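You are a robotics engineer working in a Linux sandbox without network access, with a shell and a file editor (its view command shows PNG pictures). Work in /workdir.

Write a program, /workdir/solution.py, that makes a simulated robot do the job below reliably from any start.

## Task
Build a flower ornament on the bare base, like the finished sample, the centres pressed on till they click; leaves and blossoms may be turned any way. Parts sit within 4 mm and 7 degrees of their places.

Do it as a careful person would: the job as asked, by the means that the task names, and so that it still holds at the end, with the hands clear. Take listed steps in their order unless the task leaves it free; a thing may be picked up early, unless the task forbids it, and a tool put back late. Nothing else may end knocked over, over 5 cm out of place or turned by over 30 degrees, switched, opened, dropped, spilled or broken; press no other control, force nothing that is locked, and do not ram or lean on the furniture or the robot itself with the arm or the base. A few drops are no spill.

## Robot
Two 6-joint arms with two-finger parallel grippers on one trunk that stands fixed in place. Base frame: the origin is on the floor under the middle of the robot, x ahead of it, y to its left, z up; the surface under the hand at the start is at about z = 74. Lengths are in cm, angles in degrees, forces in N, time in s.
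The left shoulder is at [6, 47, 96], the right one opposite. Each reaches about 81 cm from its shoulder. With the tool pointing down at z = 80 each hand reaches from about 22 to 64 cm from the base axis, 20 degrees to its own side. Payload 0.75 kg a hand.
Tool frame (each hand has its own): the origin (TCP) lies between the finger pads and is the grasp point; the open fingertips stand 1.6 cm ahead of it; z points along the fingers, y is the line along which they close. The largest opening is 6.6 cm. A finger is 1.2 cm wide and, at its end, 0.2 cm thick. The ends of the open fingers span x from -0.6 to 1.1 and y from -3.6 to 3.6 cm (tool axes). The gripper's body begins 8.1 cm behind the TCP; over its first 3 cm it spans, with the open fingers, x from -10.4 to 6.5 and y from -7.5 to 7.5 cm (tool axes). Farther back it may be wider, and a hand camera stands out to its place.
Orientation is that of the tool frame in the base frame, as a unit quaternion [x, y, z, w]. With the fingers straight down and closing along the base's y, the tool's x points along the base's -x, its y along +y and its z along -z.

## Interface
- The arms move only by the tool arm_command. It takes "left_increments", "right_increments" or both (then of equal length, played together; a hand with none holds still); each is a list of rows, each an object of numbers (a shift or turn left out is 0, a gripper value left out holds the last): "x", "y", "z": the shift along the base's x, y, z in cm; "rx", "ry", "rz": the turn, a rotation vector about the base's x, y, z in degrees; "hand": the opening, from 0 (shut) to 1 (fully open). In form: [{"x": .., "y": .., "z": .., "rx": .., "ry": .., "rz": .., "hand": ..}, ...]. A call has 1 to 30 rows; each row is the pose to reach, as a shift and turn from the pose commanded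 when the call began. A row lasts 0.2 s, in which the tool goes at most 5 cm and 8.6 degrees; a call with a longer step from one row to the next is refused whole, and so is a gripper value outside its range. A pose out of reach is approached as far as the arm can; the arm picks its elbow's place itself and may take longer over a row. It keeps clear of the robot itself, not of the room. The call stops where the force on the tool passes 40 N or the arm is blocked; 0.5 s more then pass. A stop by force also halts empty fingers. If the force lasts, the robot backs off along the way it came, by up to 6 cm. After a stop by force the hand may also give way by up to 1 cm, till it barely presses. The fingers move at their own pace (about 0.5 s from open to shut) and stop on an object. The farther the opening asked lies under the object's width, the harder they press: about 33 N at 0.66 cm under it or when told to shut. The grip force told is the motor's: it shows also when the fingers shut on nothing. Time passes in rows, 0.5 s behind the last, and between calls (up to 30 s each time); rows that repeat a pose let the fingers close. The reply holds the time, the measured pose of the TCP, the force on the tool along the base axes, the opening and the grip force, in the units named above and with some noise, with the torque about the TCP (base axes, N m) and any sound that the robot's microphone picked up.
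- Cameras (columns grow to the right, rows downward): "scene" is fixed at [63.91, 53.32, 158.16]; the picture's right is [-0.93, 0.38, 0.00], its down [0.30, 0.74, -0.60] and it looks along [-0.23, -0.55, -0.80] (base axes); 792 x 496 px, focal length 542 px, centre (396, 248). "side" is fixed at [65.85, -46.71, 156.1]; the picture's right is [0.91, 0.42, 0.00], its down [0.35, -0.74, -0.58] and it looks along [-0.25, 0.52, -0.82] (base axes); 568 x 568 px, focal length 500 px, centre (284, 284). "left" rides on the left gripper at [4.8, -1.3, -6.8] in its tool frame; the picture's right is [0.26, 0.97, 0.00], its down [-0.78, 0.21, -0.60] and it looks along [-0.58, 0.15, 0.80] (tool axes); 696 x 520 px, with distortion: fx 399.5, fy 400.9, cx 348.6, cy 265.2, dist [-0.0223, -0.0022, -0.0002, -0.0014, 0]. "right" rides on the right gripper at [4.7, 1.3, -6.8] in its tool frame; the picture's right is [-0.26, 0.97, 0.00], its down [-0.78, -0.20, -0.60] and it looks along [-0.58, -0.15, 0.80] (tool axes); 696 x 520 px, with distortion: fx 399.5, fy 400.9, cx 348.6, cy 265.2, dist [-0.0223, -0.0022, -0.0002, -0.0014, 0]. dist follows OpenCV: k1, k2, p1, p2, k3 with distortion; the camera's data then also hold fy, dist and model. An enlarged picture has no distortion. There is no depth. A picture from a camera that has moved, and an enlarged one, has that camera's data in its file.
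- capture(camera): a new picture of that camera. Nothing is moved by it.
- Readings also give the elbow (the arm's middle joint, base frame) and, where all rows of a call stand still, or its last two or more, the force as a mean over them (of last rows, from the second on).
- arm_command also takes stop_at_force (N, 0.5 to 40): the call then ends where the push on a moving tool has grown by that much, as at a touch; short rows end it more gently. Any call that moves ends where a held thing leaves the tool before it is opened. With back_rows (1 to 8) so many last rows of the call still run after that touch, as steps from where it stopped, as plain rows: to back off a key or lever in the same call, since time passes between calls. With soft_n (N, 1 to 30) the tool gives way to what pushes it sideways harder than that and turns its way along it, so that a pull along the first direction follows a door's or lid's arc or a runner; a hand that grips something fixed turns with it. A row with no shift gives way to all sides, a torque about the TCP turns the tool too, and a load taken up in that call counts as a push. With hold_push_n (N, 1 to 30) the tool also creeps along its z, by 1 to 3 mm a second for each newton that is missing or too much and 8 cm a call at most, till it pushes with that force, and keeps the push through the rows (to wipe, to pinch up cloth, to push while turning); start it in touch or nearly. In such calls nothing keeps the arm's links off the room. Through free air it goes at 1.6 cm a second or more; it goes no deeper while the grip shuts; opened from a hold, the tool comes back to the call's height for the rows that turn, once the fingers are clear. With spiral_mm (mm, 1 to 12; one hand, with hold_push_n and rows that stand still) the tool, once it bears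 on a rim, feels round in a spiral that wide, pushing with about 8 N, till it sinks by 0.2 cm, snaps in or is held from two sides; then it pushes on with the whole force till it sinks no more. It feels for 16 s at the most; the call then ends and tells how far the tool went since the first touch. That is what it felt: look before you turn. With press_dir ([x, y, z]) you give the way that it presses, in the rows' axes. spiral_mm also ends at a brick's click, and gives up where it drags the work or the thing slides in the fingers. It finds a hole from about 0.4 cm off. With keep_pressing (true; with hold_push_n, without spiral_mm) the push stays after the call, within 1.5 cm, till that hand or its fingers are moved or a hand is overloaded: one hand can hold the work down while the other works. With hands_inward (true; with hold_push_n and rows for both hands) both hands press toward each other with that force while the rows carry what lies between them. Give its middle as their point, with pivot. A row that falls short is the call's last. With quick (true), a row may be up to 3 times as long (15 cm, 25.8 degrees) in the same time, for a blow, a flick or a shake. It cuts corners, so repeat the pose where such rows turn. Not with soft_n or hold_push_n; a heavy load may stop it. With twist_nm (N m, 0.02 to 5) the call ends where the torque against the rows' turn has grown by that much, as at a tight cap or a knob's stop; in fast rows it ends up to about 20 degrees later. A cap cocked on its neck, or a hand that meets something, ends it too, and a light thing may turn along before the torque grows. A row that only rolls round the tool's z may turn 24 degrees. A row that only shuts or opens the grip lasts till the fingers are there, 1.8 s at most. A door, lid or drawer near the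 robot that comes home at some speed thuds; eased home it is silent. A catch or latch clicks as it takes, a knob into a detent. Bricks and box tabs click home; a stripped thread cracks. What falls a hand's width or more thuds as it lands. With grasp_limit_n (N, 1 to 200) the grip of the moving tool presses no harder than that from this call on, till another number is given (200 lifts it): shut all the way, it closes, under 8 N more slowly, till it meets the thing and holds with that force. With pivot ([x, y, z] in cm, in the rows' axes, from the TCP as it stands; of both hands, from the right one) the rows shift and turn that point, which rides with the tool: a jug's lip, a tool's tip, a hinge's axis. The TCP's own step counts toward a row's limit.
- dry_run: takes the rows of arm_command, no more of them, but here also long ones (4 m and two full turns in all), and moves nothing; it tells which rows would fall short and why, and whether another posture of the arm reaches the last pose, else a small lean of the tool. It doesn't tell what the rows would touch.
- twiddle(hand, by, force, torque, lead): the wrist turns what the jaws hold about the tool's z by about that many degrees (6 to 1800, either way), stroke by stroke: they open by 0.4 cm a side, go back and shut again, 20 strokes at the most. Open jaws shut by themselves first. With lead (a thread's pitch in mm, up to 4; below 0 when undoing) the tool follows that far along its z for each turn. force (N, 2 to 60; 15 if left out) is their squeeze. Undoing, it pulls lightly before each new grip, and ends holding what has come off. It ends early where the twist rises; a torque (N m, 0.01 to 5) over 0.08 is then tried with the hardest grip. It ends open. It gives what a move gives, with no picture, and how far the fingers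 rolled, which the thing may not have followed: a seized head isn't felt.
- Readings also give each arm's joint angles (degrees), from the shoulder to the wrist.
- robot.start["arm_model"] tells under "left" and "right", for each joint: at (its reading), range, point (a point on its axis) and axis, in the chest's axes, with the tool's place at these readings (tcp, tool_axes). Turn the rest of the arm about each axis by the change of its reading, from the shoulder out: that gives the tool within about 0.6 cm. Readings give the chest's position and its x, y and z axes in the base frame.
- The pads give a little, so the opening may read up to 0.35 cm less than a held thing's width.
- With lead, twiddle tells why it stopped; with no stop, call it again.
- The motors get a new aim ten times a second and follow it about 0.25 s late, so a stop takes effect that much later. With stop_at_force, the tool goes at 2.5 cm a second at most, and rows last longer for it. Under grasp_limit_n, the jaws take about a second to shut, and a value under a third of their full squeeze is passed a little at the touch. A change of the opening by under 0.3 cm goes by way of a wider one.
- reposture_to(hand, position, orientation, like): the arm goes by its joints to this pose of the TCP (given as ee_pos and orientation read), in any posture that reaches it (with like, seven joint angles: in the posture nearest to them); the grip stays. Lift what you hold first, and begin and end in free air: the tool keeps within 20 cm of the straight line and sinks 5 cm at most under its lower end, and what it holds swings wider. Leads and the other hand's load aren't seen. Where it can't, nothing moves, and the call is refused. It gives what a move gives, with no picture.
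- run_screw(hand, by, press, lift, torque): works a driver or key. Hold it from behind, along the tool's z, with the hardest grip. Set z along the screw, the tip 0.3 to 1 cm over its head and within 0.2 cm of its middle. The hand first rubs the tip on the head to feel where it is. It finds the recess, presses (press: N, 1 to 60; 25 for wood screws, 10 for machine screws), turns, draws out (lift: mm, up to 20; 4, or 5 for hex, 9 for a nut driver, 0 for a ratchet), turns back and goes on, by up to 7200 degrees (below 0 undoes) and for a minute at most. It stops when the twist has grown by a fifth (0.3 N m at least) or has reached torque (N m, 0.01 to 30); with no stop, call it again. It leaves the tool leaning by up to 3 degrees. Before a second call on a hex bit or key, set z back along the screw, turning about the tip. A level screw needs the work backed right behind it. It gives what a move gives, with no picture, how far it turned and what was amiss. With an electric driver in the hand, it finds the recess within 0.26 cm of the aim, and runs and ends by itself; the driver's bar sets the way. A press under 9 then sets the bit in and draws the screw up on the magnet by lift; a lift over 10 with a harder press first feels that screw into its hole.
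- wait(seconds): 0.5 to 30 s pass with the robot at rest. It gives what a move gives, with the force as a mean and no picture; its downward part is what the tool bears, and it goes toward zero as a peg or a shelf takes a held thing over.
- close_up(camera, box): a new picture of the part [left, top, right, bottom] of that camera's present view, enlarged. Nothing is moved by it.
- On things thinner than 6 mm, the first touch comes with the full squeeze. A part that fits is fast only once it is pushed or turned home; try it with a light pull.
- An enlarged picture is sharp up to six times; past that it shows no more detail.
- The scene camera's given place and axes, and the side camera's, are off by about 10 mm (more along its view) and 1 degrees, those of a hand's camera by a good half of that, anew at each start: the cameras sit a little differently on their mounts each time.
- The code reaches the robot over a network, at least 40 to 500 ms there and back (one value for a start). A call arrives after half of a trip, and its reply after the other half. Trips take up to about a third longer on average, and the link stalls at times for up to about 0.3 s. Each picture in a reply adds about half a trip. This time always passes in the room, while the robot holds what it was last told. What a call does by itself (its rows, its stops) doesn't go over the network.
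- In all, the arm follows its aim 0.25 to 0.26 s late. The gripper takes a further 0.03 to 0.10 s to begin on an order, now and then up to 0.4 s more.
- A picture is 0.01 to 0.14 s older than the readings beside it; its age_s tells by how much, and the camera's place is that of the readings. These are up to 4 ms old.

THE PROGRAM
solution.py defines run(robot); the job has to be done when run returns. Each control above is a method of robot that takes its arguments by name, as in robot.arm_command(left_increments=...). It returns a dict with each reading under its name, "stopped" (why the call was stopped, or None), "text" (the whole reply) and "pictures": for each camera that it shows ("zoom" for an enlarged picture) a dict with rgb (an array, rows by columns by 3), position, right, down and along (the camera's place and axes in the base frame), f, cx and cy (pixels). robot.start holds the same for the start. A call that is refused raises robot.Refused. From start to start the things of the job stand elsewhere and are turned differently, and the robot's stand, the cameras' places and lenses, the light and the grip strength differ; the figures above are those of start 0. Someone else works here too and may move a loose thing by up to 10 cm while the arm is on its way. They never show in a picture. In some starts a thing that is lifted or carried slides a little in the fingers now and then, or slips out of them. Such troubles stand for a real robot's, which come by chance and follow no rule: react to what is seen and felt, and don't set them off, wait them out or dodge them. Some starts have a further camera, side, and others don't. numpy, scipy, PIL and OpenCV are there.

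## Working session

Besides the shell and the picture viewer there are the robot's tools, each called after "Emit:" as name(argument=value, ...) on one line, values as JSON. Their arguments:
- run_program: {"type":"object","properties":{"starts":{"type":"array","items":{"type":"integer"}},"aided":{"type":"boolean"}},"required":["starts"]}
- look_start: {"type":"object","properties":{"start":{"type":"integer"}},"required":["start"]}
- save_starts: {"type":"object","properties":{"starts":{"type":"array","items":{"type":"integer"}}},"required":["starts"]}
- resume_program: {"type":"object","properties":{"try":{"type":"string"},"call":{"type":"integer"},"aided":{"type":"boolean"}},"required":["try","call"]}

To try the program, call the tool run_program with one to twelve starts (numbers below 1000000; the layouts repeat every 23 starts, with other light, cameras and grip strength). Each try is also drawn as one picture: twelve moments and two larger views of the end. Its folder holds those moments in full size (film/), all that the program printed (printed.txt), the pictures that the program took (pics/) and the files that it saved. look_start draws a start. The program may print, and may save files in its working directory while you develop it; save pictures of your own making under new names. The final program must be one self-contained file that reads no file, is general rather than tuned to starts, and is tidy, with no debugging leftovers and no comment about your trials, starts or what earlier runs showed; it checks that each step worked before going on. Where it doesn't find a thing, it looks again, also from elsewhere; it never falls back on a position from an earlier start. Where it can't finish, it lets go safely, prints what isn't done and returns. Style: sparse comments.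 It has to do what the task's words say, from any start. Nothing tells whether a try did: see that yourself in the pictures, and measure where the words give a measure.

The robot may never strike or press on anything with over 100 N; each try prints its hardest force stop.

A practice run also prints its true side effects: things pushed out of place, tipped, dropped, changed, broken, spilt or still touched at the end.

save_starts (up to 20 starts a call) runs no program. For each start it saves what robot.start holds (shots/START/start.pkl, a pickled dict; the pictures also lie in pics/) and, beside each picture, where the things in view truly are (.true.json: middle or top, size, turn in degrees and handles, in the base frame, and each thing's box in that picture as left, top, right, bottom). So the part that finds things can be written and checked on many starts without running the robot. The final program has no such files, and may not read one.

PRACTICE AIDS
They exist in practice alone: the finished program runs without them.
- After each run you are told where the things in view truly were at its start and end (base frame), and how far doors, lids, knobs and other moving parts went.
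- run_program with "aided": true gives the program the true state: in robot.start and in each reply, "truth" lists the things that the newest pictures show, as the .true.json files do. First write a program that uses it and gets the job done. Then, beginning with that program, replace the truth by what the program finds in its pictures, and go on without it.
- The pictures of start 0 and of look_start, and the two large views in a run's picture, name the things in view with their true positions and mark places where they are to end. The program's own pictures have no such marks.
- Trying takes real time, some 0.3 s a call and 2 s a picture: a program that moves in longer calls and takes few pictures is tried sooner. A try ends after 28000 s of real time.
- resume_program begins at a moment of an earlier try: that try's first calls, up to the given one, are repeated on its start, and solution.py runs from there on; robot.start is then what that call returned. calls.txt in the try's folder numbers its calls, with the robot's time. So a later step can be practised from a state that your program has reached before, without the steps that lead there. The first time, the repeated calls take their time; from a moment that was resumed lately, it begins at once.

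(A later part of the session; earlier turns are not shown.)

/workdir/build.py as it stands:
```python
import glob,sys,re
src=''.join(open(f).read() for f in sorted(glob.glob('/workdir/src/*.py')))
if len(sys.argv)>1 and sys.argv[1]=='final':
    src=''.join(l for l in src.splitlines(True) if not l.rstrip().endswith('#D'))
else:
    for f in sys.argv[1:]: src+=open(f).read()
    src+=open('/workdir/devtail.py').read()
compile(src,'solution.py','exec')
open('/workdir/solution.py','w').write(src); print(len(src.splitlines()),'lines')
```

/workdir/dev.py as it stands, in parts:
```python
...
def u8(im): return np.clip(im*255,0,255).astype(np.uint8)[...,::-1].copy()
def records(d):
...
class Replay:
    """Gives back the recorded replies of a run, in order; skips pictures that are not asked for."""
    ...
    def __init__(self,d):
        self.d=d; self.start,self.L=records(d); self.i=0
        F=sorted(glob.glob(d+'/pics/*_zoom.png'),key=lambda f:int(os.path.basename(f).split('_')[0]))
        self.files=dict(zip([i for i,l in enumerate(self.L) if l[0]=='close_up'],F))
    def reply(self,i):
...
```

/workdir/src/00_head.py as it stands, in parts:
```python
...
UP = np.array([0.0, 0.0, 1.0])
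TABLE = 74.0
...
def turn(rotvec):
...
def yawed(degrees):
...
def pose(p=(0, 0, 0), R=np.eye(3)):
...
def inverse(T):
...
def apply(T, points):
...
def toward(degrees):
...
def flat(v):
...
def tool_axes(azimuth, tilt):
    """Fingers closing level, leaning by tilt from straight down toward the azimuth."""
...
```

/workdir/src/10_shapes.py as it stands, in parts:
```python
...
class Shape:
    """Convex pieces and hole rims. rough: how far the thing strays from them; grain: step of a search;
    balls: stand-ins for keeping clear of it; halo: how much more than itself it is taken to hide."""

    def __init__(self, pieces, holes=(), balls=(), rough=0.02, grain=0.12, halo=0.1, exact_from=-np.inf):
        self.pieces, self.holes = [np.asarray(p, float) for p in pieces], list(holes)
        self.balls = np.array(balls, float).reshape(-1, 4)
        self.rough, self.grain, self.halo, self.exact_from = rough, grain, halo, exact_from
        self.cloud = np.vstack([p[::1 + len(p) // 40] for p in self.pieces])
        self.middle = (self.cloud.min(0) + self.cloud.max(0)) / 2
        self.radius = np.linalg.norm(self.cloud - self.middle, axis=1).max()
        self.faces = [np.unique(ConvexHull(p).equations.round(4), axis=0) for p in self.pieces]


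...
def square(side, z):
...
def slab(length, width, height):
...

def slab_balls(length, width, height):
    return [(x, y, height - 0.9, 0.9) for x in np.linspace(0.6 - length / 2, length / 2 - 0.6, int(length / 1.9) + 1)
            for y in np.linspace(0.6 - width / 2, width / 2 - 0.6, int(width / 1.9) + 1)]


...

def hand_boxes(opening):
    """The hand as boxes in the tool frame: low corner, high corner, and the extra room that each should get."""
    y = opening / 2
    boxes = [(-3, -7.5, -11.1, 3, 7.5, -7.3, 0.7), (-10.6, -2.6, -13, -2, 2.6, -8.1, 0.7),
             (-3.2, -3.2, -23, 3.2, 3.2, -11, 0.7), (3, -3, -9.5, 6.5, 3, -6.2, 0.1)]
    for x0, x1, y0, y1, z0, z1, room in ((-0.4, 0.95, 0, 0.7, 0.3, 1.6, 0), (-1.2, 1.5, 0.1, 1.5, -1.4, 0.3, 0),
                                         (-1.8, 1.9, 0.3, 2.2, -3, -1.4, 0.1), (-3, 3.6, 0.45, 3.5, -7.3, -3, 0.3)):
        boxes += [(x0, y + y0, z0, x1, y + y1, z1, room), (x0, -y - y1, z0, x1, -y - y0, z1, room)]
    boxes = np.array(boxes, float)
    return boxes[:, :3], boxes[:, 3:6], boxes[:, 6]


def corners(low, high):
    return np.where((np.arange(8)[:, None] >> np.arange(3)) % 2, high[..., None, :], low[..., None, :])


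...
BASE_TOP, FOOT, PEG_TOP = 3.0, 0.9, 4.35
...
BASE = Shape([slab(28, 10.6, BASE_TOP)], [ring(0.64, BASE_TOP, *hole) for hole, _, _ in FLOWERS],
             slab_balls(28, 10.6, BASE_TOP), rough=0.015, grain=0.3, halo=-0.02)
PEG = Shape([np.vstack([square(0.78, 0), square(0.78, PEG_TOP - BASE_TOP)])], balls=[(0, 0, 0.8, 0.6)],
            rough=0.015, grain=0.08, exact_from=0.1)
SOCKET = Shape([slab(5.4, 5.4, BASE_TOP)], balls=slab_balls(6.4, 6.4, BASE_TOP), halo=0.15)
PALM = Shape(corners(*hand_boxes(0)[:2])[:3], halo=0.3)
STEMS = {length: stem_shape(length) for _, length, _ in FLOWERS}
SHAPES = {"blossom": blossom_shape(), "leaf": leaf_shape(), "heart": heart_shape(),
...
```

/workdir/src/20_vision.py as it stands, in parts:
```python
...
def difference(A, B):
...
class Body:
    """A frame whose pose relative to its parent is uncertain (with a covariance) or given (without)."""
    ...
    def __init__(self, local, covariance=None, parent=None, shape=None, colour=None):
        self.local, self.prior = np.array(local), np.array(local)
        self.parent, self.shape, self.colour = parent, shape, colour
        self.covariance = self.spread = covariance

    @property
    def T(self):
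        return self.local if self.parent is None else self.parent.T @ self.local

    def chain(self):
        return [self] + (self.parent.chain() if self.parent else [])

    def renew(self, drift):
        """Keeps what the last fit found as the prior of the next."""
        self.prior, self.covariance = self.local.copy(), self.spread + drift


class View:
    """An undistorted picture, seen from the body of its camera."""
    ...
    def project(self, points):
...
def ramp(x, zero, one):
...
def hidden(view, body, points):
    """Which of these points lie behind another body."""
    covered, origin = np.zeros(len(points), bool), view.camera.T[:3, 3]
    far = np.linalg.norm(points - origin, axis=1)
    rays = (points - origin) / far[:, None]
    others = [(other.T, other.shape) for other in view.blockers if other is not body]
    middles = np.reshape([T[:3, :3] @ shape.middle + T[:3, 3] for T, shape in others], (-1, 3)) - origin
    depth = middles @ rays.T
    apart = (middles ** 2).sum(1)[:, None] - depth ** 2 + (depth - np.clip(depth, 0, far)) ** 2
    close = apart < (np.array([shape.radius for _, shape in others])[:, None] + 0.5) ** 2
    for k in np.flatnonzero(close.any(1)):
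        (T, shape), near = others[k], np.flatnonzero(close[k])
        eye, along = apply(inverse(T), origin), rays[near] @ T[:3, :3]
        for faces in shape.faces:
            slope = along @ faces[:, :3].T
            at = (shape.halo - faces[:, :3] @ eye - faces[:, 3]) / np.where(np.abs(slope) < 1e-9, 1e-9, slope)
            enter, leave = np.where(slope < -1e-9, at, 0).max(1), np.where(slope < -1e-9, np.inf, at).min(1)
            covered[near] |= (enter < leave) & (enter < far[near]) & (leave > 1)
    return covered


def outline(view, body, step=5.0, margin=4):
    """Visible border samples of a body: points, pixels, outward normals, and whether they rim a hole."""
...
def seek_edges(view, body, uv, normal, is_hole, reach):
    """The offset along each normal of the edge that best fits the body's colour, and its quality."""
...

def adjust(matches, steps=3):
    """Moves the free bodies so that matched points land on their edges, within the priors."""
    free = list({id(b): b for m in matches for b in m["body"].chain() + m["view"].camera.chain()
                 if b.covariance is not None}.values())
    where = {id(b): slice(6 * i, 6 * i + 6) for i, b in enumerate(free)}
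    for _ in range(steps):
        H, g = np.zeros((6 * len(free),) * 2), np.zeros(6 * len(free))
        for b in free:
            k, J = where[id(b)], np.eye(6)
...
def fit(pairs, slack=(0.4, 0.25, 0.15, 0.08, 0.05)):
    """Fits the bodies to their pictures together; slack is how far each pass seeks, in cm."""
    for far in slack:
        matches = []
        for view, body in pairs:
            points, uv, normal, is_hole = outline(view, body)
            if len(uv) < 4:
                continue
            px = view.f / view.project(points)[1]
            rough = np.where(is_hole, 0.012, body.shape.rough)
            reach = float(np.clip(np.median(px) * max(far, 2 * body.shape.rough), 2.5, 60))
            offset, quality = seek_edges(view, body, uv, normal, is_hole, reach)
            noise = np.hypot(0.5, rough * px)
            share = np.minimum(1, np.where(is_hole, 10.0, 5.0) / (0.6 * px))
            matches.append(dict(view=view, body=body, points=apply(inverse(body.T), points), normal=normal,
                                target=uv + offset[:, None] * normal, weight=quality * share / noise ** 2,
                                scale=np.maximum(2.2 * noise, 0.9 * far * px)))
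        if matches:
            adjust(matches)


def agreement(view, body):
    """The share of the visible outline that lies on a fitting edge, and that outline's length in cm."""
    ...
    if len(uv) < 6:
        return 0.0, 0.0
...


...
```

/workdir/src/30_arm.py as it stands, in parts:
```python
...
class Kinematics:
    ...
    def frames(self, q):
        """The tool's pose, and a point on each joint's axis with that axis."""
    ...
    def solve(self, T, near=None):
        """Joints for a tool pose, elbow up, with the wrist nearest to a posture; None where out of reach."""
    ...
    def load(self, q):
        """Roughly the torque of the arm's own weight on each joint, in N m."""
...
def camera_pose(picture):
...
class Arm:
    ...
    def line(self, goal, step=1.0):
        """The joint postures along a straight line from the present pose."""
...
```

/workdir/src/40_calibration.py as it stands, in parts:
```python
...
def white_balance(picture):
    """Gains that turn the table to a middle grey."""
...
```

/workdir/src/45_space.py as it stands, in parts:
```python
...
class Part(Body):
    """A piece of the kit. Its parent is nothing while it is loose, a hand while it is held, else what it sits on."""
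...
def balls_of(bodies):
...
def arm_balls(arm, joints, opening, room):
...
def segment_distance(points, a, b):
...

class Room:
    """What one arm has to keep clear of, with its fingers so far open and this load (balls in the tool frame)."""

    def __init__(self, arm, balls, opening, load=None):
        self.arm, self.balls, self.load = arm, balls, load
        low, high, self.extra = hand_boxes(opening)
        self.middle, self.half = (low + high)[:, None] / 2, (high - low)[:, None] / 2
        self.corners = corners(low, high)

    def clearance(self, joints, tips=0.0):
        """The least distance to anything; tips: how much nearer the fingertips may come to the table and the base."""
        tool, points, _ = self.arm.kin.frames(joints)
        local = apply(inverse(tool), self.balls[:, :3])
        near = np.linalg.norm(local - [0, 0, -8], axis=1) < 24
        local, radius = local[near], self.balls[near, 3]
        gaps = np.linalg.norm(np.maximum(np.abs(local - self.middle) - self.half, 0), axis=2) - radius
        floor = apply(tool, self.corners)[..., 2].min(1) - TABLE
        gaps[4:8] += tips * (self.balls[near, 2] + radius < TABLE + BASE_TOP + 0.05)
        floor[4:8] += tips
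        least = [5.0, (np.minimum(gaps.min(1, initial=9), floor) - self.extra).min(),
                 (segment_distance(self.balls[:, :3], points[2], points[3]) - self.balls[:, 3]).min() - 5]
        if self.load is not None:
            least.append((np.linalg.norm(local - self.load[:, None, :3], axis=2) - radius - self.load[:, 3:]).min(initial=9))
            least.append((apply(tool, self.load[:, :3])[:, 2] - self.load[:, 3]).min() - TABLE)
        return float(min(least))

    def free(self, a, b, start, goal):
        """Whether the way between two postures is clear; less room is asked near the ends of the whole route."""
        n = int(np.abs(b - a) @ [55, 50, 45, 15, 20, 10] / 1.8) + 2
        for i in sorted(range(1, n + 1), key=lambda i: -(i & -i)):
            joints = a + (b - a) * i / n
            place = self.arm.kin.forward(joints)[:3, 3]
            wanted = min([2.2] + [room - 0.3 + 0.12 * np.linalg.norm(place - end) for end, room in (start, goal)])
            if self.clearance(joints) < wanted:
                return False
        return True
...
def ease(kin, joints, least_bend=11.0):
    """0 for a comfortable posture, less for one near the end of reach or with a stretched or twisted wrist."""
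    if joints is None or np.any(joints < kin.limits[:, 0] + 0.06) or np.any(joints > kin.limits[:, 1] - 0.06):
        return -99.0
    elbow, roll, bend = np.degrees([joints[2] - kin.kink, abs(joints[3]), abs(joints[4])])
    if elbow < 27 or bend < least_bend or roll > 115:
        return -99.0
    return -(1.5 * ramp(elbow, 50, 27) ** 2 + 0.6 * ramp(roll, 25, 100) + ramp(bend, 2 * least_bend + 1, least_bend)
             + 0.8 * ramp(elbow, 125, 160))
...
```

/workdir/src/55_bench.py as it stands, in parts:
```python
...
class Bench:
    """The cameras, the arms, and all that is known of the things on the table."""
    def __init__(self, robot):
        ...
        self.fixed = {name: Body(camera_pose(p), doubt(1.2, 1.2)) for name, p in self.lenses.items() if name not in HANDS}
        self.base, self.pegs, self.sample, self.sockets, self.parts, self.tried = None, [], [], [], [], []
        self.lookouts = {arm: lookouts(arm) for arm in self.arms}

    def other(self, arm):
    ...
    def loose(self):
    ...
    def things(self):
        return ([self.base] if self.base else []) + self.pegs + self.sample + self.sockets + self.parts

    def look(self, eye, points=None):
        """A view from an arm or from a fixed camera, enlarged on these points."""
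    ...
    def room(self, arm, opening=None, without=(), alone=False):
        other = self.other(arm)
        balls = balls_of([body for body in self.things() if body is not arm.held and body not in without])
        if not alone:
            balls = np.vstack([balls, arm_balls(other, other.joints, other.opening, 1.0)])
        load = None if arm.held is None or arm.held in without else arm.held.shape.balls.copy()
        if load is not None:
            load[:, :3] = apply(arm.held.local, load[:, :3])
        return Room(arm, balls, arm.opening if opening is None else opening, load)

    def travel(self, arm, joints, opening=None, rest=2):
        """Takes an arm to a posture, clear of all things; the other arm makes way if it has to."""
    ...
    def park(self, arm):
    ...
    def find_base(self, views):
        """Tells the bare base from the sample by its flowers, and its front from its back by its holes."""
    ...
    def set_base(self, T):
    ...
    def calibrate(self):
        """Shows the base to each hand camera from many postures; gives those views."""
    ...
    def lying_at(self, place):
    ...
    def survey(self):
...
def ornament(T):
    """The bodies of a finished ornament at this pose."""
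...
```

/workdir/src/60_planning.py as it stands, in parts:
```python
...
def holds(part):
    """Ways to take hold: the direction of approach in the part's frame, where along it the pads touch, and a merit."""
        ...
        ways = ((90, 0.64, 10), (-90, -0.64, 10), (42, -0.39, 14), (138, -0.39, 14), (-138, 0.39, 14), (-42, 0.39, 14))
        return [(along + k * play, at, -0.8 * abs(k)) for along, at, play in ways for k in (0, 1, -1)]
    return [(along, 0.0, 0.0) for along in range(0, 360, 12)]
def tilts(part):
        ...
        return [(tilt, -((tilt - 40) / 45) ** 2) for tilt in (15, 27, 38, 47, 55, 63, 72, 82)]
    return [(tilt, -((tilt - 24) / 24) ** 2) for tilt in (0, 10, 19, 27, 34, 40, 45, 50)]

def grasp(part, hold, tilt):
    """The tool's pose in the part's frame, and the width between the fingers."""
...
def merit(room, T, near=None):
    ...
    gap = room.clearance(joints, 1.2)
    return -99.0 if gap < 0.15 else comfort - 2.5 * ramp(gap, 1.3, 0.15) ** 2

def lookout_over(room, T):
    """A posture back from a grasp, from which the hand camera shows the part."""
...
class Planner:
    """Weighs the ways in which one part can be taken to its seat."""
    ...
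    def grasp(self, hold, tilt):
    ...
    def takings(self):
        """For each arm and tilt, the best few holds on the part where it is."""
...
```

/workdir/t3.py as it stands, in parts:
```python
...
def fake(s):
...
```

View /workdir/v/m.png

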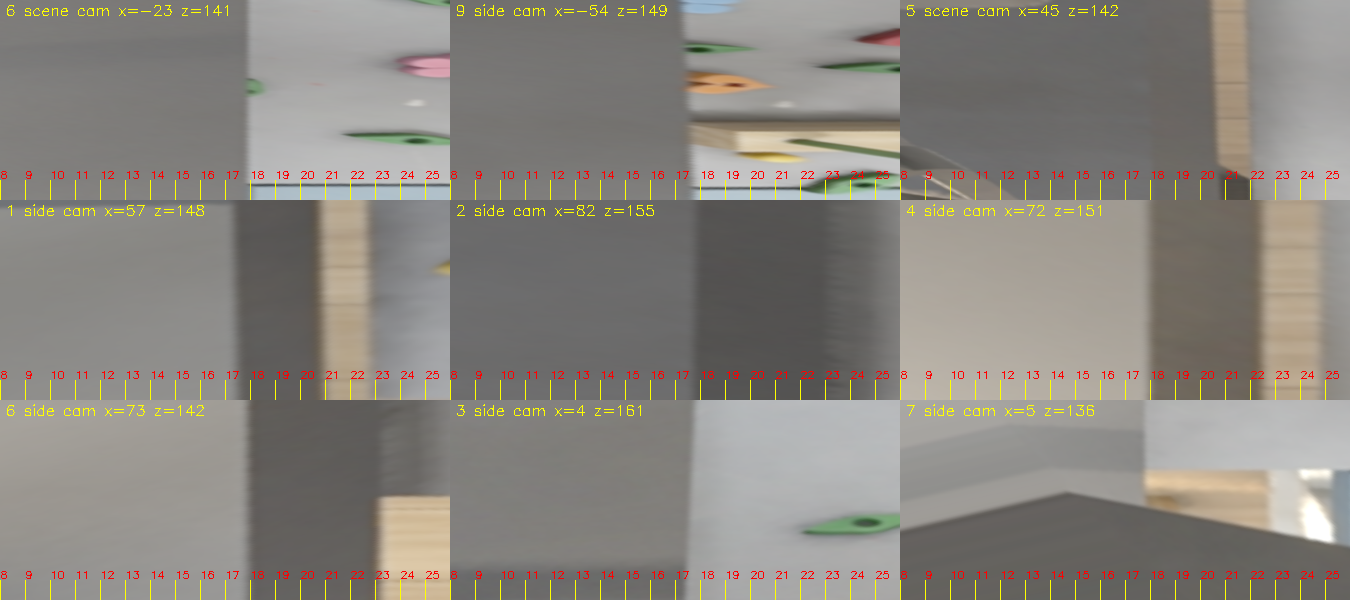

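```bash
cd /workdir && cp -r src old/src_a && python3 - <<'E'
import re
def sub(f,a,b):
    s=open(f).read(); assert s.count(a)==1,(f,a,s.count(a)); open(f,'w').write(s.replace(a,b))
f='src/10_shapes.py'
sub(f,'''    balls: stand-ins for keeping clear of it; halo: how much more than itself it is taken to hide."""

    def __init__(self, pieces, holes=(), balls=(), rough=0.02, grain=0.12, halo=0.1, exact_from=-np.inf):
        self.pieces, self.holes = [np.asarray(p, float) for p in pieces], list(holes)
        self.balls = np.array(balls, float).reshape(-1, 4)
''','''    balls and block: stand-ins for keeping clear of it; halo: how much more than itself it is taken to hide."""

    def __init__(self, pieces, holes=(), balls=(), block=None, rough=0.02, grain=0.12, halo=0.1, exact_from=-np.inf):
        self.pieces, self.holes, self.block = [np.asarray(p, float) for p in pieces], list(holes), block
        self.balls = np.array(balls, float).reshape(-1, 4) if block is None else top_edge(*block)
''')
sub(f,'''def slab_balls(length, width, height):
    return [(x, y, height - 0.9, 0.9) for x in np.linspace(0.6 - length / 2, length / 2 - 0.6, int(length / 1.9) + 1)
            for y in np.linspace(0.6 - width / 2, width / 2 - 0.6, int(width / 1.9) + 1)]
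''','''def top_edge(length, width, height):
    ends = square(1, height) * [length, width, 1]
    sides = [np.linspace(ends[i], ends[j], int(flat(ends[i] - ends[j]) / 1.2) + 2) for i, j in ((0, 1), (1, 3), (3, 2), (2, 0))]
    return np.pad(np.vstack(sides), ((0, 0), (0, 1)))
''')
s=open(f).read(); i=s.index('def hand_boxes'); j=s.index('def corners')
s=s[:i]+'''def hand_boxes(opening, side):
    """The hand as boxes in the tool frame, fingertips first: low corner, high corner, and how much each is padded."""
    y, boxes = opening / 2, []
    for x0, x1, y0, y1, z0, z1, pad in ((-0.3, 1.0, 0, 0.5, 0.9, 1.6, 0), (-0.65, 1.2, 0.05, 0.9, 0, 0.9, 0), (-1.05, 1.4, 0.15, 1.35, -1, 0, 0),
                                        (-1.55, 1.7, 0.25, 1.9, -2.3, -1, 0), (-2, 2.4, 0.35, 2.3, -3.3, -2.5, 0.1),
                                        (-2.4, 3.25, 0.45, 2.7, -4.7, -3.6, 0.1), (-3, 3.6, 0.45, 3.5, -7.3, -5, 0.2)):
        boxes += [(x0, y + y0, z0, x1, y + y1, z1, pad), (x0, -y - y1, z0, x1, -y - y0, z1, pad)]
    boxes += [(-3, -7.5, -11.1, 3, 7.5, -7.6, 0.6), (-10.6, -2.6, -13, -2, 2.6, -8.1, 0.7), (-3.2, -3.2, -23, 3.2, 3.2, -11, 0.7),
              (3, -1.35 * side - 0.6, -10.5, 4.3, -1.35 * side + 0.6, -9, 0.8), (5.4, -1.35 * side - 0.6, -7.6, 5.4, -1.35 * side + 0.6, -7.6, 1.35)]
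    boxes = np.array(boxes, float)
    return boxes[:, :3], boxes[:, 3:6], boxes[:, 6]


'''+s[j:]
open(f,'w').write(s)
sub(f,'''             slab_balls(28, 10.6, BASE_TOP), rough=0.015, grain=0.3, halo=-0.02)''','''             block=(28, 10.6, BASE_TOP), rough=0.015, grain=0.3, halo=-0.02)''')
sub(f,'''SOCKET = Shape([slab(5.4, 5.4, BASE_TOP)], balls=slab_balls(6.4, 6.4, BASE_TOP), halo=0.15)
PALM = Shape(corners(*hand_boxes(0)[:2])[:3], halo=0.3)
''','''SOCKET = Shape([slab(5.4, 5.4, BASE_TOP)], block=(6.4, 6.0, BASE_TOP), halo=0.15)
STAND = Shape([slab(36, 120, 6)], block=(36, 120, 6.1))
PALM = Shape(corners(*hand_boxes(0, 0)[:2])[14:17], halo=0.3)
LINK = Shape([square(7, -3).tolist() + square(7, 33).tolist()])
''')
f='src/20_vision.py'
sub(f,'''        self.covariance = self.spread = covariance

''','''        self.covariance = self.spread = covariance

    @property
    def origin(self):
        return self

''')
sub(f,'''    def renew(self, drift):
        """Keeps what the last fit found as the prior of the next."""
        self.prior, self.covariance = self.local.copy(), self.spread + drift
''','''    def assume(self, local, covariance):
        self.local, self.prior, self.covariance = np.array(local), np.array(local), covariance


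class Twin(Body):
    """A held part as one view saw it: the same place in the hand, wherever the hand has gone since."""
    origin = None
    local = property(lambda self: self.origin.local)
    covariance = property(lambda self: self.origin.covariance)

    def __init__(self, part):
        self.origin, self.parent, self.shape, self.colour = part, part.parent, part.shape, part.colour
''')
sub(f,'''for other in view.blockers if other is not body]''','''for other in view.blockers if body is None or other.origin is not body.origin]''')
s=open(f).read(); i=s.index('def adjust'); j=s.index('def agreement')
s=s[:i]+'''def leverage(free, body, points, slope):
    """How the points of a body move along their slopes when each free body moves."""
    J = np.zeros((len(points), 6 * len(free)))
    for b in body.chain():
        if b.origin in free:
            T, k = b.T, 6 * free.index(b.origin)
            J[:, k:k + 6] = np.hstack([slope @ T[:3, :3], np.cross(points - T[:3, 3], slope) @ T[:3, :3]])
    return J


def adjust(matches, steps=3, also=()):
    """Moves the free bodies so that matched points land on their edges; gives them and their joint covariance."""
    ends = [b for m in matches for b in (m["body"], m["view"].camera)] + list(also)
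    free = list(dict.fromkeys(b.origin for end in ends for b in end.chain() if b.covariance is not None))
    for _ in range(steps):
        H, g = np.zeros((6 * len(free),) * 2), np.zeros(6 * len(free))
        for i, b in enumerate(free):
            k, J = slice(6 * i, 6 * i + 6), np.eye(6)
            J[:3, :3] = b.prior[:3, :3].T @ b.local[:3, :3]
            pull = J.T @ np.linalg.inv(b.covariance)
            H[k, k] += pull @ J
            g[k] += pull @ difference(b.prior, b.local)
        for m in matches:
            view, points, normal = m["view"], apply(m["body"].T, m["points"]), m["normal"]
            uv, depth = view.project(points)
            error = ((uv - m["target"]) * normal).sum(1)
            slope = np.column_stack([view.f * normal, -((uv - view.centre) * normal).sum(1)])
            slope = slope @ view.camera.T[:3, :3].T / depth[:, None]
            J = leverage(free, m["body"], points, slope) - leverage(free, view.camera, points, slope)
            w = m["weight"] / (1 + (error / m["scale"]) ** 2) ** 2
            H += J.T @ (J * w[:, None])
            g += J.T @ (w * error)
        spread = np.linalg.inv(H)
        step = -spread @ g
        for i, b in enumerate(free):
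            k = slice(6 * i, 6 * i + 6)
            b.local, b.spread = b.local @ pose(step[k][:3], turn(step[k][3:])), spread[k, k]
    return free, spread


def fit(pairs, slack=(0.4, 0.25, 0.15, 0.08, 0.05), earlier=()):
    """Fits the bodies to their pictures together, and gives the matches; slack is how far each pass seeks, in cm."""
    for far in slack:
        matches = []
        for view, body in pairs:
            points, uv, normal, is_hole = outline(view, body, max(5.0, view.f / 160))
            if len(uv) < 4:
                continue
            px = view.f / view.project(points)[1]
            rough = np.where(is_hole, 0.012, body.shape.rough)
            reach = float(np.clip(np.median(px) * max(far, 2 * body.shape.rough), 2.5, 60))
            offset, quality = seek_edges(view, body, uv, normal, is_hole, reach)
            noise = np.hypot(view.blur, rough * px)
            share = np.minimum(1, np.where(is_hole, 2.0, 1.0) * max(5.0, view.f / 160) / (0.6 * px))
            matches.append(dict(view=view, body=body, points=apply(inverse(body.T), points), normal=normal,
                                target=uv + offset[:, None] * normal, weight=quality * share / noise ** 2,
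                                scale=np.maximum(2.2 * noise, 0.9 * far * px)))
        if matches:
            adjust(matches + list(earlier))
    return matches


'''+s[j:]
s=s.replace('max(5.0, view.f / 160) / (0.6 * px)','5.0 / (0.6 * px)').replace('outline(view, body, max(5.0, view.f / 160))','outline(view, body)').replace('np.hypot(view.blur, rough','np.hypot(0.5, rough').replace('np.where(is_hole, 2.0, 1.0) * 5.0 /','np.where(is_hole, 10.0, 5.0) /')
open(f,'w').write(s)

f='src/45_space.py'
s=open(f).read(); i=s.index('class Room'); j=s.index('    def free(')
s=s[:i]+'''class Room:
    """What one arm has to keep clear of, with its fingers so far open and this load (balls in the tool frame)."""

    def __init__(self, arm, bodies, more_balls, opening, load=None):
        self.arm, self.balls, self.load = arm, np.vstack([balls_of(bodies), more_balls]), load
        low, high, self.pad = hand_boxes(opening, arm.kin.side)
        self.middle, self.half = (low + high)[:, None] / 2, (high - low)[:, None] / 2
        self.corners = corners(low, high).reshape(-1, 3)
        blocks = [body for body in bodies if body.shape.block]
        self.sizes = np.array([body.shape.block for body in blocks])[:, None] / 2
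        self.blocks = np.array([inverse(body.T @ pose(body.shape.block[2] / 2 * UP)) for body in blocks])

    def over(self, points):
        """How far each point is from the table and the blocks."""
        local = points @ self.blocks[:, :3, :3].transpose(0, 2, 1) + self.blocks[:, None, :3, 3]
        return np.minimum((np.abs(local) - self.sizes).max(2).min(0), points[:, 2] - TABLE)

    def clearance(self, joints, tips=0.0):
        """The least distance to anything; tips: how much nearer the fingers may come to the table and the blocks."""
        tool, points, _ = self.arm.kin.frames(joints)
        local = apply(inverse(tool), self.balls[:, :3])
        near = ((local - [0, 0, -8]) ** 2).sum(1) < 400
        local, radius = local[near], self.balls[near, 3]
        out = np.maximum(np.abs(local - self.middle) - self.half, 0)
        gaps = (np.sqrt((out * out).sum(2)) - radius).min(1, initial=9)
        floor = self.over(apply(tool, self.corners)).reshape(-1, 8).min(1)
        floor[:8] += tips
        least = [5.0, (np.minimum(gaps, floor) - self.pad).min(),
                 (segment_distance(self.balls[:, :3], points[2], points[3]) - self.balls[:, 3]).min() - 5]
        if self.load is not None:
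            least.append((np.linalg.norm(local - self.load[:, None, :3], axis=2) - radius - self.load[:, 3:]).min(initial=9))
            least.append((self.over(apply(tool, self.load[:, :3])) - self.load[:, 3]).min())
        return float(min(least))

'''+s[j:]
s=s.replace('if elbow < 27 or','if elbow < 16 or').replace('1.5 * ramp(elbow, 50, 27) ** 2','2.5 * ramp(elbow, 50, 16) ** 2')
open(f,'w').write(s)
f='src/55_bench.py'
sub(f,'''        other = self.other(arm)
        balls = balls_of([body for body in self.things() if body is not arm.held and body not in without])
        if not alone:
            balls = np.vstack([balls, arm_balls(other, other.joints, other.opening, 1.0)])
''','''        other = self.other(arm)
        bodies = [body for body in self.things() + self.planned if body is not arm.held and body not in without]
        balls = np.zeros((0, 4)) if alone else arm_balls(other, other.joints, other.opening, 1.0)
''')
sub(f,'return Room(arm, balls, arm','return Room(arm, bodies, balls, arm')
sub(f,'''        self.base, self.pegs, self.sample, self.sockets, self.parts, self.tried = None, [], [], [], [], []
''','''        self.base, self.stand = None, Body(pose([0, 0, 77.3]), shape=STAND)
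        self.pegs, self.sample, self.sockets, self.parts, self.planned, self.tried = [], [], [], [], [], []
''')
sub(f,'return ([self.base] if self.base else []) +','return [self.stand] + ([self.base] if self.base else []) +')
f='src/60_planning.py'
sub(f,'''        return [(along + k * play, at, -0.8 * abs(k)) for along, at, play in ways for k in (0, 1, -1)]''',
'''        return ([(along + k * play, at, -0.8 * abs(k)) for along, at, play in ways for k in (0, 1, -1)]
                + [(end + off, 0.0, -3.0) for end in (0, 180) for off in (-16, 16, 68, -68)])''')
sub(f,'for tilt in (0, 10, 19, 27, 34, 40, 45, 50)]','for tilt in (0, 10, 19, 26, 32, 37, 42, 48)]')
sub(f,'''return -99.0 if gap < 0.15 else comfort - 2.5 * ramp(gap, 1.3, 0.15) ** 2''','''return -99.0 if gap < 0.1 else comfort - 2.5 * ramp(gap, 1.3, 0.1) ** 2''')
E
cat > t7.py <<'E'
from t3 import *
import os
def fake2(s):
    b=fake(s); d='runs/013_start%d/survey.pkl'%s
    if os.path.exists(d):
        for k,c,l,T,sc in pickle.load(open(d,'rb'))['parts']:
            if k=='centre' and sc>0.55 and T[1,3]>-15 and not b.lying_at(T[:3,3]): b.parts.append(Part(k,c,T))
    return b
if __name__=='__main__':
  for s in map(int,sys.argv[1:]):
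    b=fake2(s); t=time.time(); out=[]
    for p in b.loose():
        if not p.flat: continue
        b.planned=[]; now=max(Planner(b,p,None).takings(),key=lambda w:w[0],default=None)
        b.planned=ornament(b.base.T)[1:]; late=max(Planner(b,p,None).takings(),key=lambda w:w[0],default=None)
        f=lambda w:'-' if w is None else '%s%d:%.1f'%(w[1].hand[0].upper(),w[3],w[0])
        if late is None or late[0]<-2: out.append('%s(%.0f,%.0f) %s/%s'%(p.kind[0],*p.T[:2,3],f(now),f(late)))
    print(s,'%.0fs'%(time.time()-t),' | '.join(out),flush=True)
E
(python3 t7.py $(seq 0 11) > v/a.txt &  python3 t7.py $(seq 12 22) > v/b.txt; wait); cat v/a.txt v/b.txt
```

```text
0 12s l(63,10) L32:-2.6/-
1 16s l(64,10) L37:-2.5/-
2 14s b(57,5) L32:-0.5/L48:-2.9 | l(58,-6) R32:-0.4/-
3 16s 
4 19s l(36,12) L37:-2.6/L37:-2.6 | b(66,-7) -/-
5 15s l(66,11) L48:-3.2/L48:-3.2 | h(64,-6) -/- | c(60,16) L42:-2.3/L42:-2.3
6 12s l(47,20) L42:-2.4/L42:-2.4 | b(59,-15) R26:-0.3/- | h(57,-6) R26:-1.8/- | c(56,8) -/- | c(57,2) -/-
7 17s l(63,-6) -/- | b(68,-20) R32:-0.2/- | c(57,6) -/-
8 16s b(58,-2) R32:-2.7/-
9 16s c(59,1) -/-
10 14s l(61,6) L37:-2.1/-
11 14s l(69,12) -/-
12 11s 
13 11s b(63,-17) R26:-0.6/-
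14 12s l(28,19) -/- | h(57,-1) R32:-2.2/-
15 9s b(59,-6) R32:-0.7/R48:-3.0 | h(61,9) L32:-0.4/-
16 9s l(62,7) L32:-2.8/- | l(56,21) L10:-1.0/L32:-2.0 | h(62,-8) -/-
17 11s l(66,21) L32:-2.1/L32:-2.1 | b(63,-14) R32:-0.7/R48:-3.0 | h(61,7) -/-
18 12s l(57,1) -/-
19 11s l(60,13) L32:-2.2/L32:-2.2
20 11s l(38,29) L48:-3.5/L48:-3.5 | l(61,18) -/- | l(66,-8) -/-
21 10s l(63,8) -/- | l(65,-11) -/- | h(63,-2) -/-
22 10s l(64,-12) R32:-1.9/- | c(64,-5) -/-
```

```bash
cd /workdir && cat > t8.py <<'E'
from t7 import *
for s,x,y in ((6,56,8),(6,57,2),(9,59,1),(18,57,1),(14,28,19),(20,61,18),(20,66,-8),(4,66,-7),(5,64,-6),(7,63,-6),(7,57,6),(11,69,12),(16,62,-8),(17,61,7),(21,63,8),(21,65,-11),(21,63,-2),(22,64,-5)):
    b=fake2(s); p=min(b.loose(),key=lambda p:flat(p.T[:3,3]-[x,y,0])); pl=Planner(b,p,None); res=[]
    for arm in b.arms:
      for tilt in range(20,52,2):
        for hold in (holds(p) if p.kind!='centre' else [(a,0,0) for a in range(0,360,6)]):
            ins,w=pl.grasp(hold,tilt); T=p.T@ins; q=arm.kin.solve(T)
            if q is None: continue
            room=pl.room(arm,w); e=ease(arm.kin,q,0)
            res.append((room.clearance(q,1.2),arm.hand[0],tilt,hold[0],np.degrees(q[2]-arm.kin.kink),np.degrees(q[3]),np.degrees(q[4]),e,lookout_over(room,T) is not None))
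    res.sort(reverse=True); ok=[r for r in res if r[7]>-50]
    print(s,p.kind,x,y,apply(inverse(b.base.T),p.T[:3,3])[:2],' || '.join('gap %.2f %s t%d h%d elb%.0f roll%.0f bend%.0f e%.1f %s'%r for r in res[:1]+ok[:1]))
E
python3 t8.py
```

```text
6 centre 56 8 [-14.22   9.38] gap 0.00 l t36 h36 elb21 roll-37 bend71 e-99.0 True || gap -0.98 l t28 h24 elb32 roll-28 bend61 e-0.8 True
6 centre 57 2 [-8.03 10.31] gap 0.75 l t28 h0 elb15 roll-19 bend59 e-99.0 True || gap 0.36 l t32 h354 elb31 roll-22 bend46 e-0.8 True
9 centre 59 1 [-6.34 10.3 ] gap 0.07 l t30 h318 elb14 roll5 bend51 e-99.0 True || gap -0.29 l t36 h324 elb32 roll1 bend34 e-0.7 True
18 leaf 57 1 [-6.8 10.5] gap 0.45 l t30 h15 elb16 roll-21 bend57 e-99.0 True || gap -0.06 l t32 h0 elb33 roll-16 bend41 e-0.7 True
14 leaf 28 19 [-13.4 -16. ] gap 0.05 l t50 h-38 elb61 roll7 bend101 e-99.0 False || gap 0.00 l t50 h-28 elb63 roll12 bend99 e-0.0 True
20 leaf 61 18 [-16.9  12. ] gap -0.66 l t20 h-15 elb46 roll7 bend46 e-0.0 False || gap -0.66 l t20 h-15 elb46 roll7 bend46 e-0.0 False
20 leaf 66 -8 [ 9.24 15.84] gap 0.92 r t50 h-38 elb13 roll47 bend47 e-99.0 True
4 blossom 66 -7 [ 7.27 15.18] gap 0.98 r t34 h36 elb14 roll9 bend47 e-99.0 True || gap -0.11 r t44 h36 elb37 roll23 bend24 e-0.4 True
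5 heart 64 -6 [-3.28 12.86] gap 0.67 r t36 h100 elb12 roll-17 bend47 e-99.0 True || gap -0.28 r t40 h124 elb36 roll11 bend28 e-0.4 True
7 leaf 63 -6 [-6.22 10.51] gap -0.85 r t44 h-38 elb13 roll41 bend54 e-99.0 True
7 centre 57 6 [-18.31   4.99] gap -0.47 r t42 h48 elb13 roll9 bend37 e-99.0 True || gap -1.14 l t48 h270 elb42 roll57 bend49 e-0.4 True
11 leaf 69 12 [-18.25  12.97] gap 1.17 l t50 h38 elb15 roll49 bend48 e-99.0 True
16 heart 62 -8 [ 7.  10.2] gap 0.61 r t28 h68 elb16 roll-17 bend57 e-99.0 True || gap 0.03 r t34 h80 elb34 roll-17 bend38 e-0.5 True
17 heart 61 7 [-8.1 10.4] gap 0.45 l t30 h16 elb13 roll-23 bend60 e-99.0 True || gap 0.04 l t28 h-16 elb30 roll-4 bend45 e-0.9 True
21 leaf 63 8 [-8.4 12.1] gap 0.55 l t30 h218 elb17 roll-13 bend51 e-99.0 True || gap 0.08 l t38 h218 elb36 roll-24 bend34 e-0.4 False
21 leaf 65 -11 [10.7 13.7] gap 1.33 r t50 h152 elb14 roll51 bend58 e-99.0 True
21 heart 63 -2 [ 1.8 11.8] gap -0.23 r t38 h-68 elb16 roll-3 bend40 e-99.0 True || gap -1.67 r t50 h-68 elb39 roll-10 bend13 e-0.2 True
22 centre 64 -5 [-5.8 13. ] gap 0.81 r t36 h66 elb13 roll-8 bend44 e-99.0 True || gap -0.44 r t48 h84 elb38 roll30 bend19 e-0.3 True
```

```bash
cd /workdir && python3 - <<'E'
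def sub(f,a,b):
    s=open(f).read(); assert s.count(a)==1,(f,a,s.count(a)); open(f,'w').write(s.replace(a,b))
sub('src/45_space.py','''    if joints is None or np.any(joints < kin.limits[:, 0] + 0.06) or np.any(joints > kin.limits[:, 1] - 0.06):''','''    if joints is None or np.any(joints < kin.limits[:, 0] + 0.06) or np.any(joints > kin.limits[:, 1] - [0.06, 0.005, 0.06, 0.06, 0.06, 0.06]):''')
E
cat > t8.py <<'E'
from t7 import *
def why(room,q):
    tool,points,_=room.arm.kin.frames(q); local=apply(inverse(tool),room.balls[:,:3]); out=np.maximum(np.abs(local-room.middle)-room.half,0)
    g=np.sqrt((out*out).sum(2))-room.balls[:,3]; fl=room.over(apply(tool,room.corners)).reshape(-1,8).min(1); fl[:8]+=1.2
    k=np.argmin(np.minimum(g.min(1),fl)-room.pad); return 'box%d %s'%(k,'floor' if fl[k]<g[k].min() else room.balls[np.argmin(g[k])].round(1))
for s,x,y in ((6,56,8),(6,57,2),(9,59,1),(18,57,1),(14,28,19),(20,61,18),(20,66,-8),(4,66,-7),(5,64,-6),(7,63,-6),(7,57,6),(11,69,12),(16,62,-8),(17,61,7),(21,63,8),(21,65,-11),(21,63,-2),(22,64,-5)):
    b=fake2(s); p=min(b.loose(),key=lambda p:flat(p.T[:3,3]-[x,y,0])); pl=Planner(b,p,None); res=[]
    for arm in b.arms:
      for tilt in range(20,56,2):
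        for hold in (holds(p) if p.kind!='centre' else [(a,0,0) for a in range(0,360,6)]):
            ins,w=pl.grasp(hold,tilt); T=p.T@ins; q=arm.kin.solve(T)
            if q is None: continue
            room=pl.room(arm,w); e=ease(arm.kin,q,0)
            res.append((room.clearance(q,1.2),arm.hand[0],tilt,hold[0],np.degrees(q[2]-arm.kin.kink),np.degrees(q[1]),np.degrees(q[4]),e,why(room,q)))
    res.sort(reverse=True); ok=[r for r in res if r[7]>-50]
    print(s,p.kind,x,y,apply(inverse(b.base.T),p.T[:3,3])[:2],' || '.join('gap %.2f %s t%d h%d elb%.0f sh%.1f bend%.0f e%.1f %s'%r for r in (ok or res)[:1]))
E
python3 t8.py; python3 - <<'E'
import pickle,glob,numpy as np
for d in sorted(glob.glob('/workdir/runs/013_*')): print([np.degrees([f[1],f[6]*10]).round(2).tolist() for f in pickle.load(open(d+'/survey.pkl','rb'))['fix']],end=' ')
E
```

```text
6 centre 56 8 [-14.22   9.38] gap -0.42 l t42 h30 elb34 sh66.9 bend62 e-0.7 box14 [48.3 14.  82.9  0.6]
6 centre 57 2 [-8.03 10.31] gap 0.45 l t30 h354 elb27 sh68.0 bend49 e-1.2 box9 floor
9 centre 59 1 [-6.34 10.3 ] gap -0.10 l t38 h348 elb28 sh69.0 bend40 e-1.1 box9 [53.9 -1.8 77.   0. ]
18 leaf 57 1 [-6.8 10.5] gap 0.12 l t34 h15 elb26 sh69.2 bend49 e-1.3 box11 floor
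14 leaf 28 19 [-13.4 -16. ] gap 0.00 l t54 h-28 elb59 sh58.7 bend104 e-0.0 box7 [31.3 21.6 77.   0. ]
20 leaf 61 18 [-16.9  12. ] gap -0.66 l t20 h-15 elb46 sh57.2 bend46 e-0.0 box14 [53.1 19.2 85.8  0.6]
20 leaf 66 -8 [ 9.24 15.84] gap 0.92 r t50 h-38 elb13 sh79.1 bend47 e-99.0 box14 floor
4 blossom 66 -7 [ 7.27 15.18] gap 0.34 r t40 h36 elb30 sh68.3 bend32 e-0.8 box12 floor
5 heart 64 -6 [-3.28 12.86] gap 0.25 r t38 h112 elb30 sh68.0 bend33 e-0.8 box10 floor
7 leaf 63 -6 [-6.22 10.51] gap -0.85 r t44 h-38 elb13 sh77.7 bend54 e-99.0 box8 floor
7 centre 57 6 [-18.31   4.99] gap -0.99 l t46 h264 elb32 sh68.8 bend57 e-0.9 box9 floor
11 leaf 69 12 [-18.25  12.97] gap 1.17 l t50 h38 elb15 sh78.1 bend48 e-99.0 box18 [63.7 19.7 74.6  1. ]
16 heart 62 -8 [ 7.  10.2] gap 0.29 r t32 h68 elb27 sh68.4 bend48 e-1.2 box10 floor
17 heart 61 7 [-8.1 10.4] gap 0.15 l t26 h-16 elb25 sh68.6 bend50 e-1.4 box9 floor
21 leaf 63 8 [-8.4 12.1] gap 0.37 l t34 h218 elb28 sh68.1 bend42 e-1.0 box11 floor
21 leaf 65 -11 [10.7 13.7] gap 0.43 r t46 h142 elb31 sh69.7 bend45 e-1.0 box12 [ 56.6 -14.5  77.    0. ]
21 heart 63 -2 [ 1.8 11.8] gap -0.77 r t44 h-68 elb31 sh69.1 bend25 e-0.8 box10 floor
22 centre 64 -5 [-5.8 13. ] gap 0.23 r t42 h84 elb29 sh69.3 bend30 e-0.9 box18 floor
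[[-0.03, 0.03], [0.17, -0.14]] [[0.4, 0.01], [-0.68, 0.35]] [[-0.05, 0.09], [-0.01, 0.34]] [[-0.44, 0.22], [0.13, 0.21]] [[-0.3, -0.06], [-0.07, -0.08]] [[0.16, -0.05], [0.36, -0.2]] [[-0.04, 0.26], [-0.45, 0.27]] [[-0.02, 0.33], [0.13, 0.21]] [[0.55, 0.03], [0.33, -0.02]] [[-1.26, 0.68], [-0.49, 0.39]] [[-0.29, 0.11], [-0.7, 0.48]] 
```

```bash
cd /workdir && cat > t9.py <<'E'
from dev import *
def wire(im,v,T,opening,side):
    lo,hi,pad=hand_boxes(opening,side); C=corners(lo,hi)
    for c in C:
        uv=v.project(apply(T,c))[0]
        for i in range(8):
            for k in (1,2,4):
                if i&k==0: cv2.line(im,tuple(np.int32(uv[i]).tolist()),tuple(np.int32(uv[i|k]).tolist()),(0,255,255),1,cv2.LINE_AA)
d='runs/012_start0'; S,L=records(d); rp=Replay(d)
idx=[i for i,l in enumerate(L) if l[0]=='close_up' and l[1]['camera']=='scene'][-10:]
ims=[]
for i in idx[:1]+idx[2:3]+idx[4:5]+idx[6:7]:
    p=rp.reply(i)['pictures']['zoom']; v=View(p,Body(camera_pose(p)),white_balance(S['pictures']['scene'])); ims.append(u8(v.rgb**0.45))
cv2.imwrite('v/m.png',np.vstack([np.hstack(ims[:2]),np.hstack(ims[2:])]))
E
python3 t9.py
```

```text
(no output)
```

View /workdir/v/m.png

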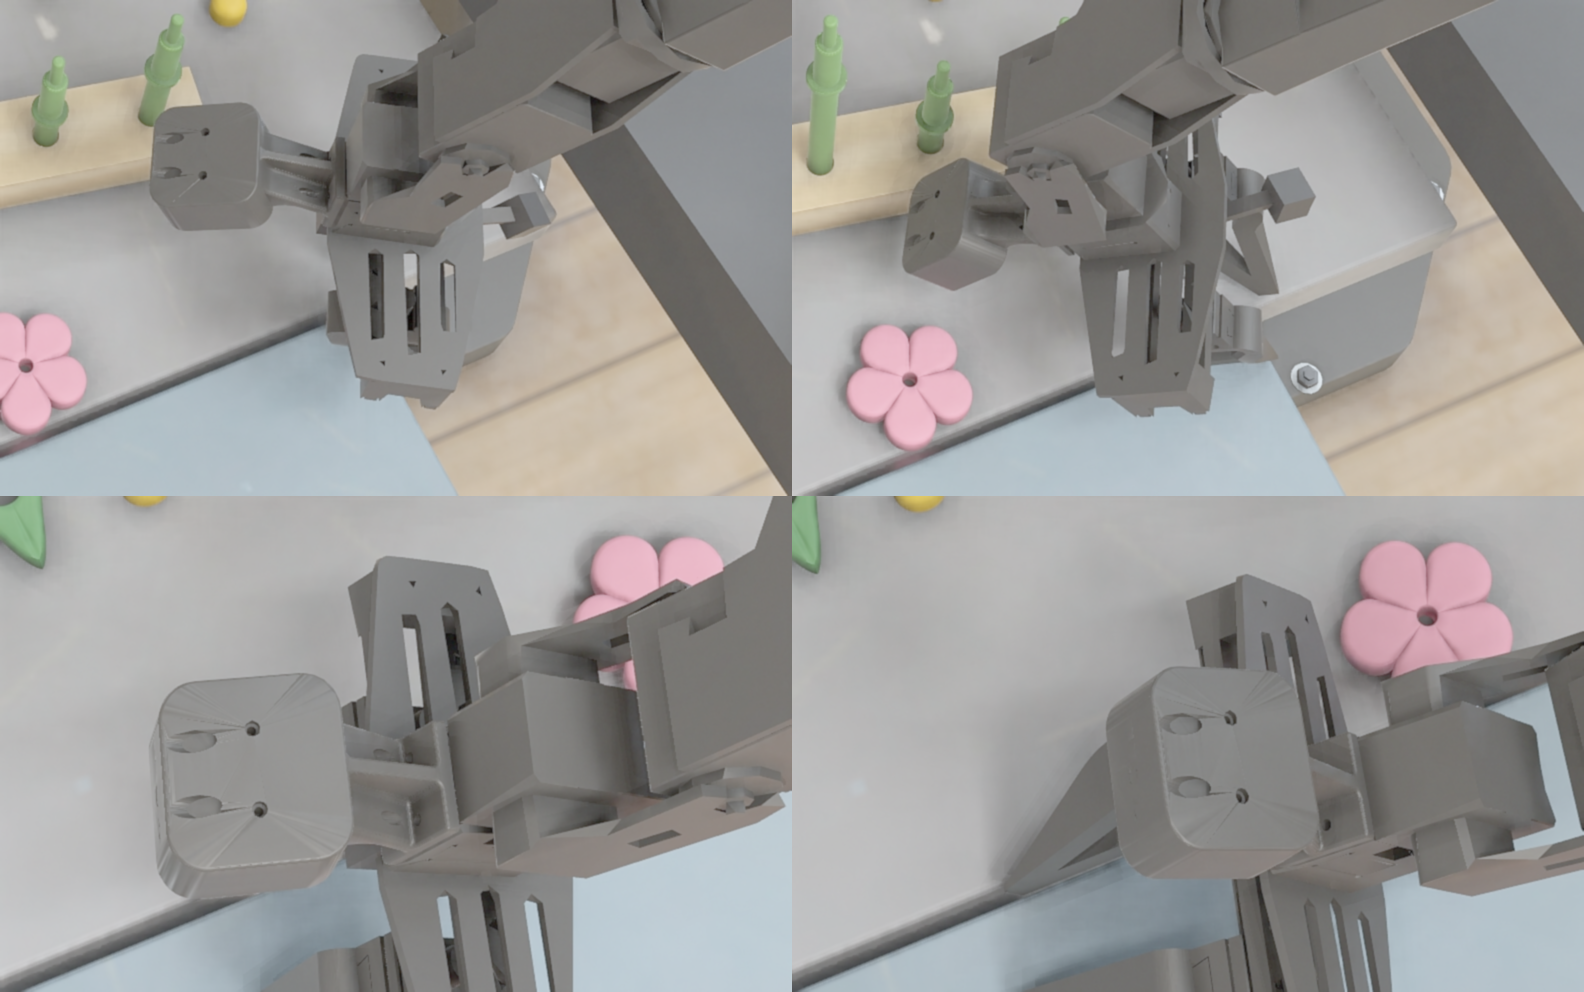

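```bash
cd /workdir && cat > x3.py <<'E'

def run(robot):
    b=Bench(robot)
    for arm in b.arms: b.park(arm)
    b.set_base(b.find_base([(name, b.look(name)) for name in b.fixed])); b.calibrate()
    a,w=b.arms; out=[]
    P=np.array([40,0,100.]); Rw=tool_axes(54,66)
    for roll,op in ((0,3.0),(90,3.0),(90,6.6),(180,3.0),(90,0)):
        R=tool_axes(-36,80)@yawed(roll)
        b.travel(a,a.kin.solve(pose(P,R)),op)
        mid=apply(a.T,[0,0,-6]); b.travel(w,w.kin.solve(pose(mid-toward(54)*26+1*UP,tool_axes(54,72))))
        v=b.look(w,apply(a.T,corners(np.array([-9,-8,-14.]),np.array([9,8,2.]))))
        out.append((v.picture,v.camera.T,a.T,a.opening))
    pickle.dump(out,open('hand.pkl','wb'))
E
python3 build.py x3.py
```

```text
1704 lines
```

Emit:
run_program(starts=[0], aided=true)

```text
start 0: the program ran to its end; ended at 126 s after 60 calls; force stops 0; side effects: none; picture: runs/014_start0/film.png
truly, at the start (base frame, cm): bare clay base middle [51.3, -0.5, 76.2], turned -90.0 degrees; short stem middle [35.4, 20.7, 80.7], turned -100.0 degrees; clay leaf pair middle [64.7, 17.5, 74.5], turned 99.0 degrees; pink clay blossom middle [46.0, 29.6, 74.5], turned 67.0 degrees; tallest stem middle [46.0, 18.9, 82.7], turned -100.0 degrees; clay leaf pair middle [39.9, 6.6, 74.5], turned 2.0 degrees; blue clay blossom middle [38.6, -0.5, 74.5], turned -58.0 degrees; shortest stem middle [40.7, 19.8, 79.7], turned -100.0 degrees; clay leaf pair middle [54.1, -22.3, 74.5], turned 11.0 degrees; white clay blossom middle [39.4, -16.5, 74.5], turned 169.0 degrees; tall stem middle [51.3, 17.9, 81.7], turned -100.0 degrees; clay leaf pair middle [62.6, 10.1, 74.5], turned 6.0 degrees; purple clay blossom middle [28.2, -21.2, 74.5], turned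 -94.0 degrees; red heart bead middle [64.3, -22.2, 74.6], turned -102.0 degrees; orange heart bead middle [29.3, 4.9, 74.6], turned -147.0 degrees; flower centre middle [27.9, 15.7, 74.7], turned 5.0 degrees
truly, at the end (base frame, cm): bare clay base middle [51.3, -0.5, 76.2], turned -90.0 degrees; short stem middle [35.4, 20.7, 80.7], turned -100.0 degrees; clay leaf pair middle [64.7, 17.5, 74.5], turned 99.0 degrees; pink clay blossom middle [46.0, 29.6, 74.5], turned 67.0 degrees; tallest stem middle [46.0, 18.9, 82.7], turned -100.0 degrees; clay leaf pair middle [39.9, 6.6, 74.5], turned 2.0 degrees; blue clay blossom middle [38.6, -0.5, 74.5], turned -58.0 degrees; shortest stem middle [40.7, 19.8, 79.7], turned -100.0 degrees; clay leaf pair middle [54.1, -22.3, 74.5], turned 11.0 degrees; white clay blossom middle [39.4, -16.5, 74.5], turned 169.0 degrees; tall stem middle [51.3, 17.9, 81.7], turned -100.0 degrees; clay leaf pair middle [62.6, 10.1, 74.5], turned 6.0 degrees; purple clay blossom middle [28.2, -21.2, 74.5], turned -94.0 degrees; red heart bead middle [64.3, -22.2, 74.6], turned -102.0 degrees; orange heart bead middle [29.3, 4.9, 74.6], turned -147.0 degrees; flower centre middle [27.9, 15.7, 74.7], turned 5.0 degrees
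```

```bash
cd /workdir && cat > t9.py <<'E'
from dev import *
def wire(im,v,T,opening,side):
    lo,hi,pad=hand_boxes(opening,side); C=corners(lo,hi)
    for c in C:
        uv=v.project(apply(T,c))[0]
        for i in range(8):
            for k in (1,2,4):
                if i&k==0: cv2.line(im,tuple(np.int32(uv[i]).tolist()),tuple(np.int32(uv[i|k]).tolist()),(0,255,255),1,cv2.LINE_AA)
H=pickle.load(open('runs/014_start0/hand.pkl','rb')); a=[];b=[]
for p,C,T,op in H[:3]:
    v=View(p,Body(C),np.ones(3)); im=u8((v.rgb*1.5)**0.5); a.append(im.copy()); wire(im,v,T,op,1); b.append(im); print(apply(inverse(T),C[:3,3]))
cv2.imwrite('v/m.png',np.vstack([np.hstack(a),np.hstack(b)]))
E
python3 t9.py
```

```text
[  2.49 -34.6   -6.66]
[-34.84  -1.58  -7.26]
[-34.63  -2.36  -7.23]
```

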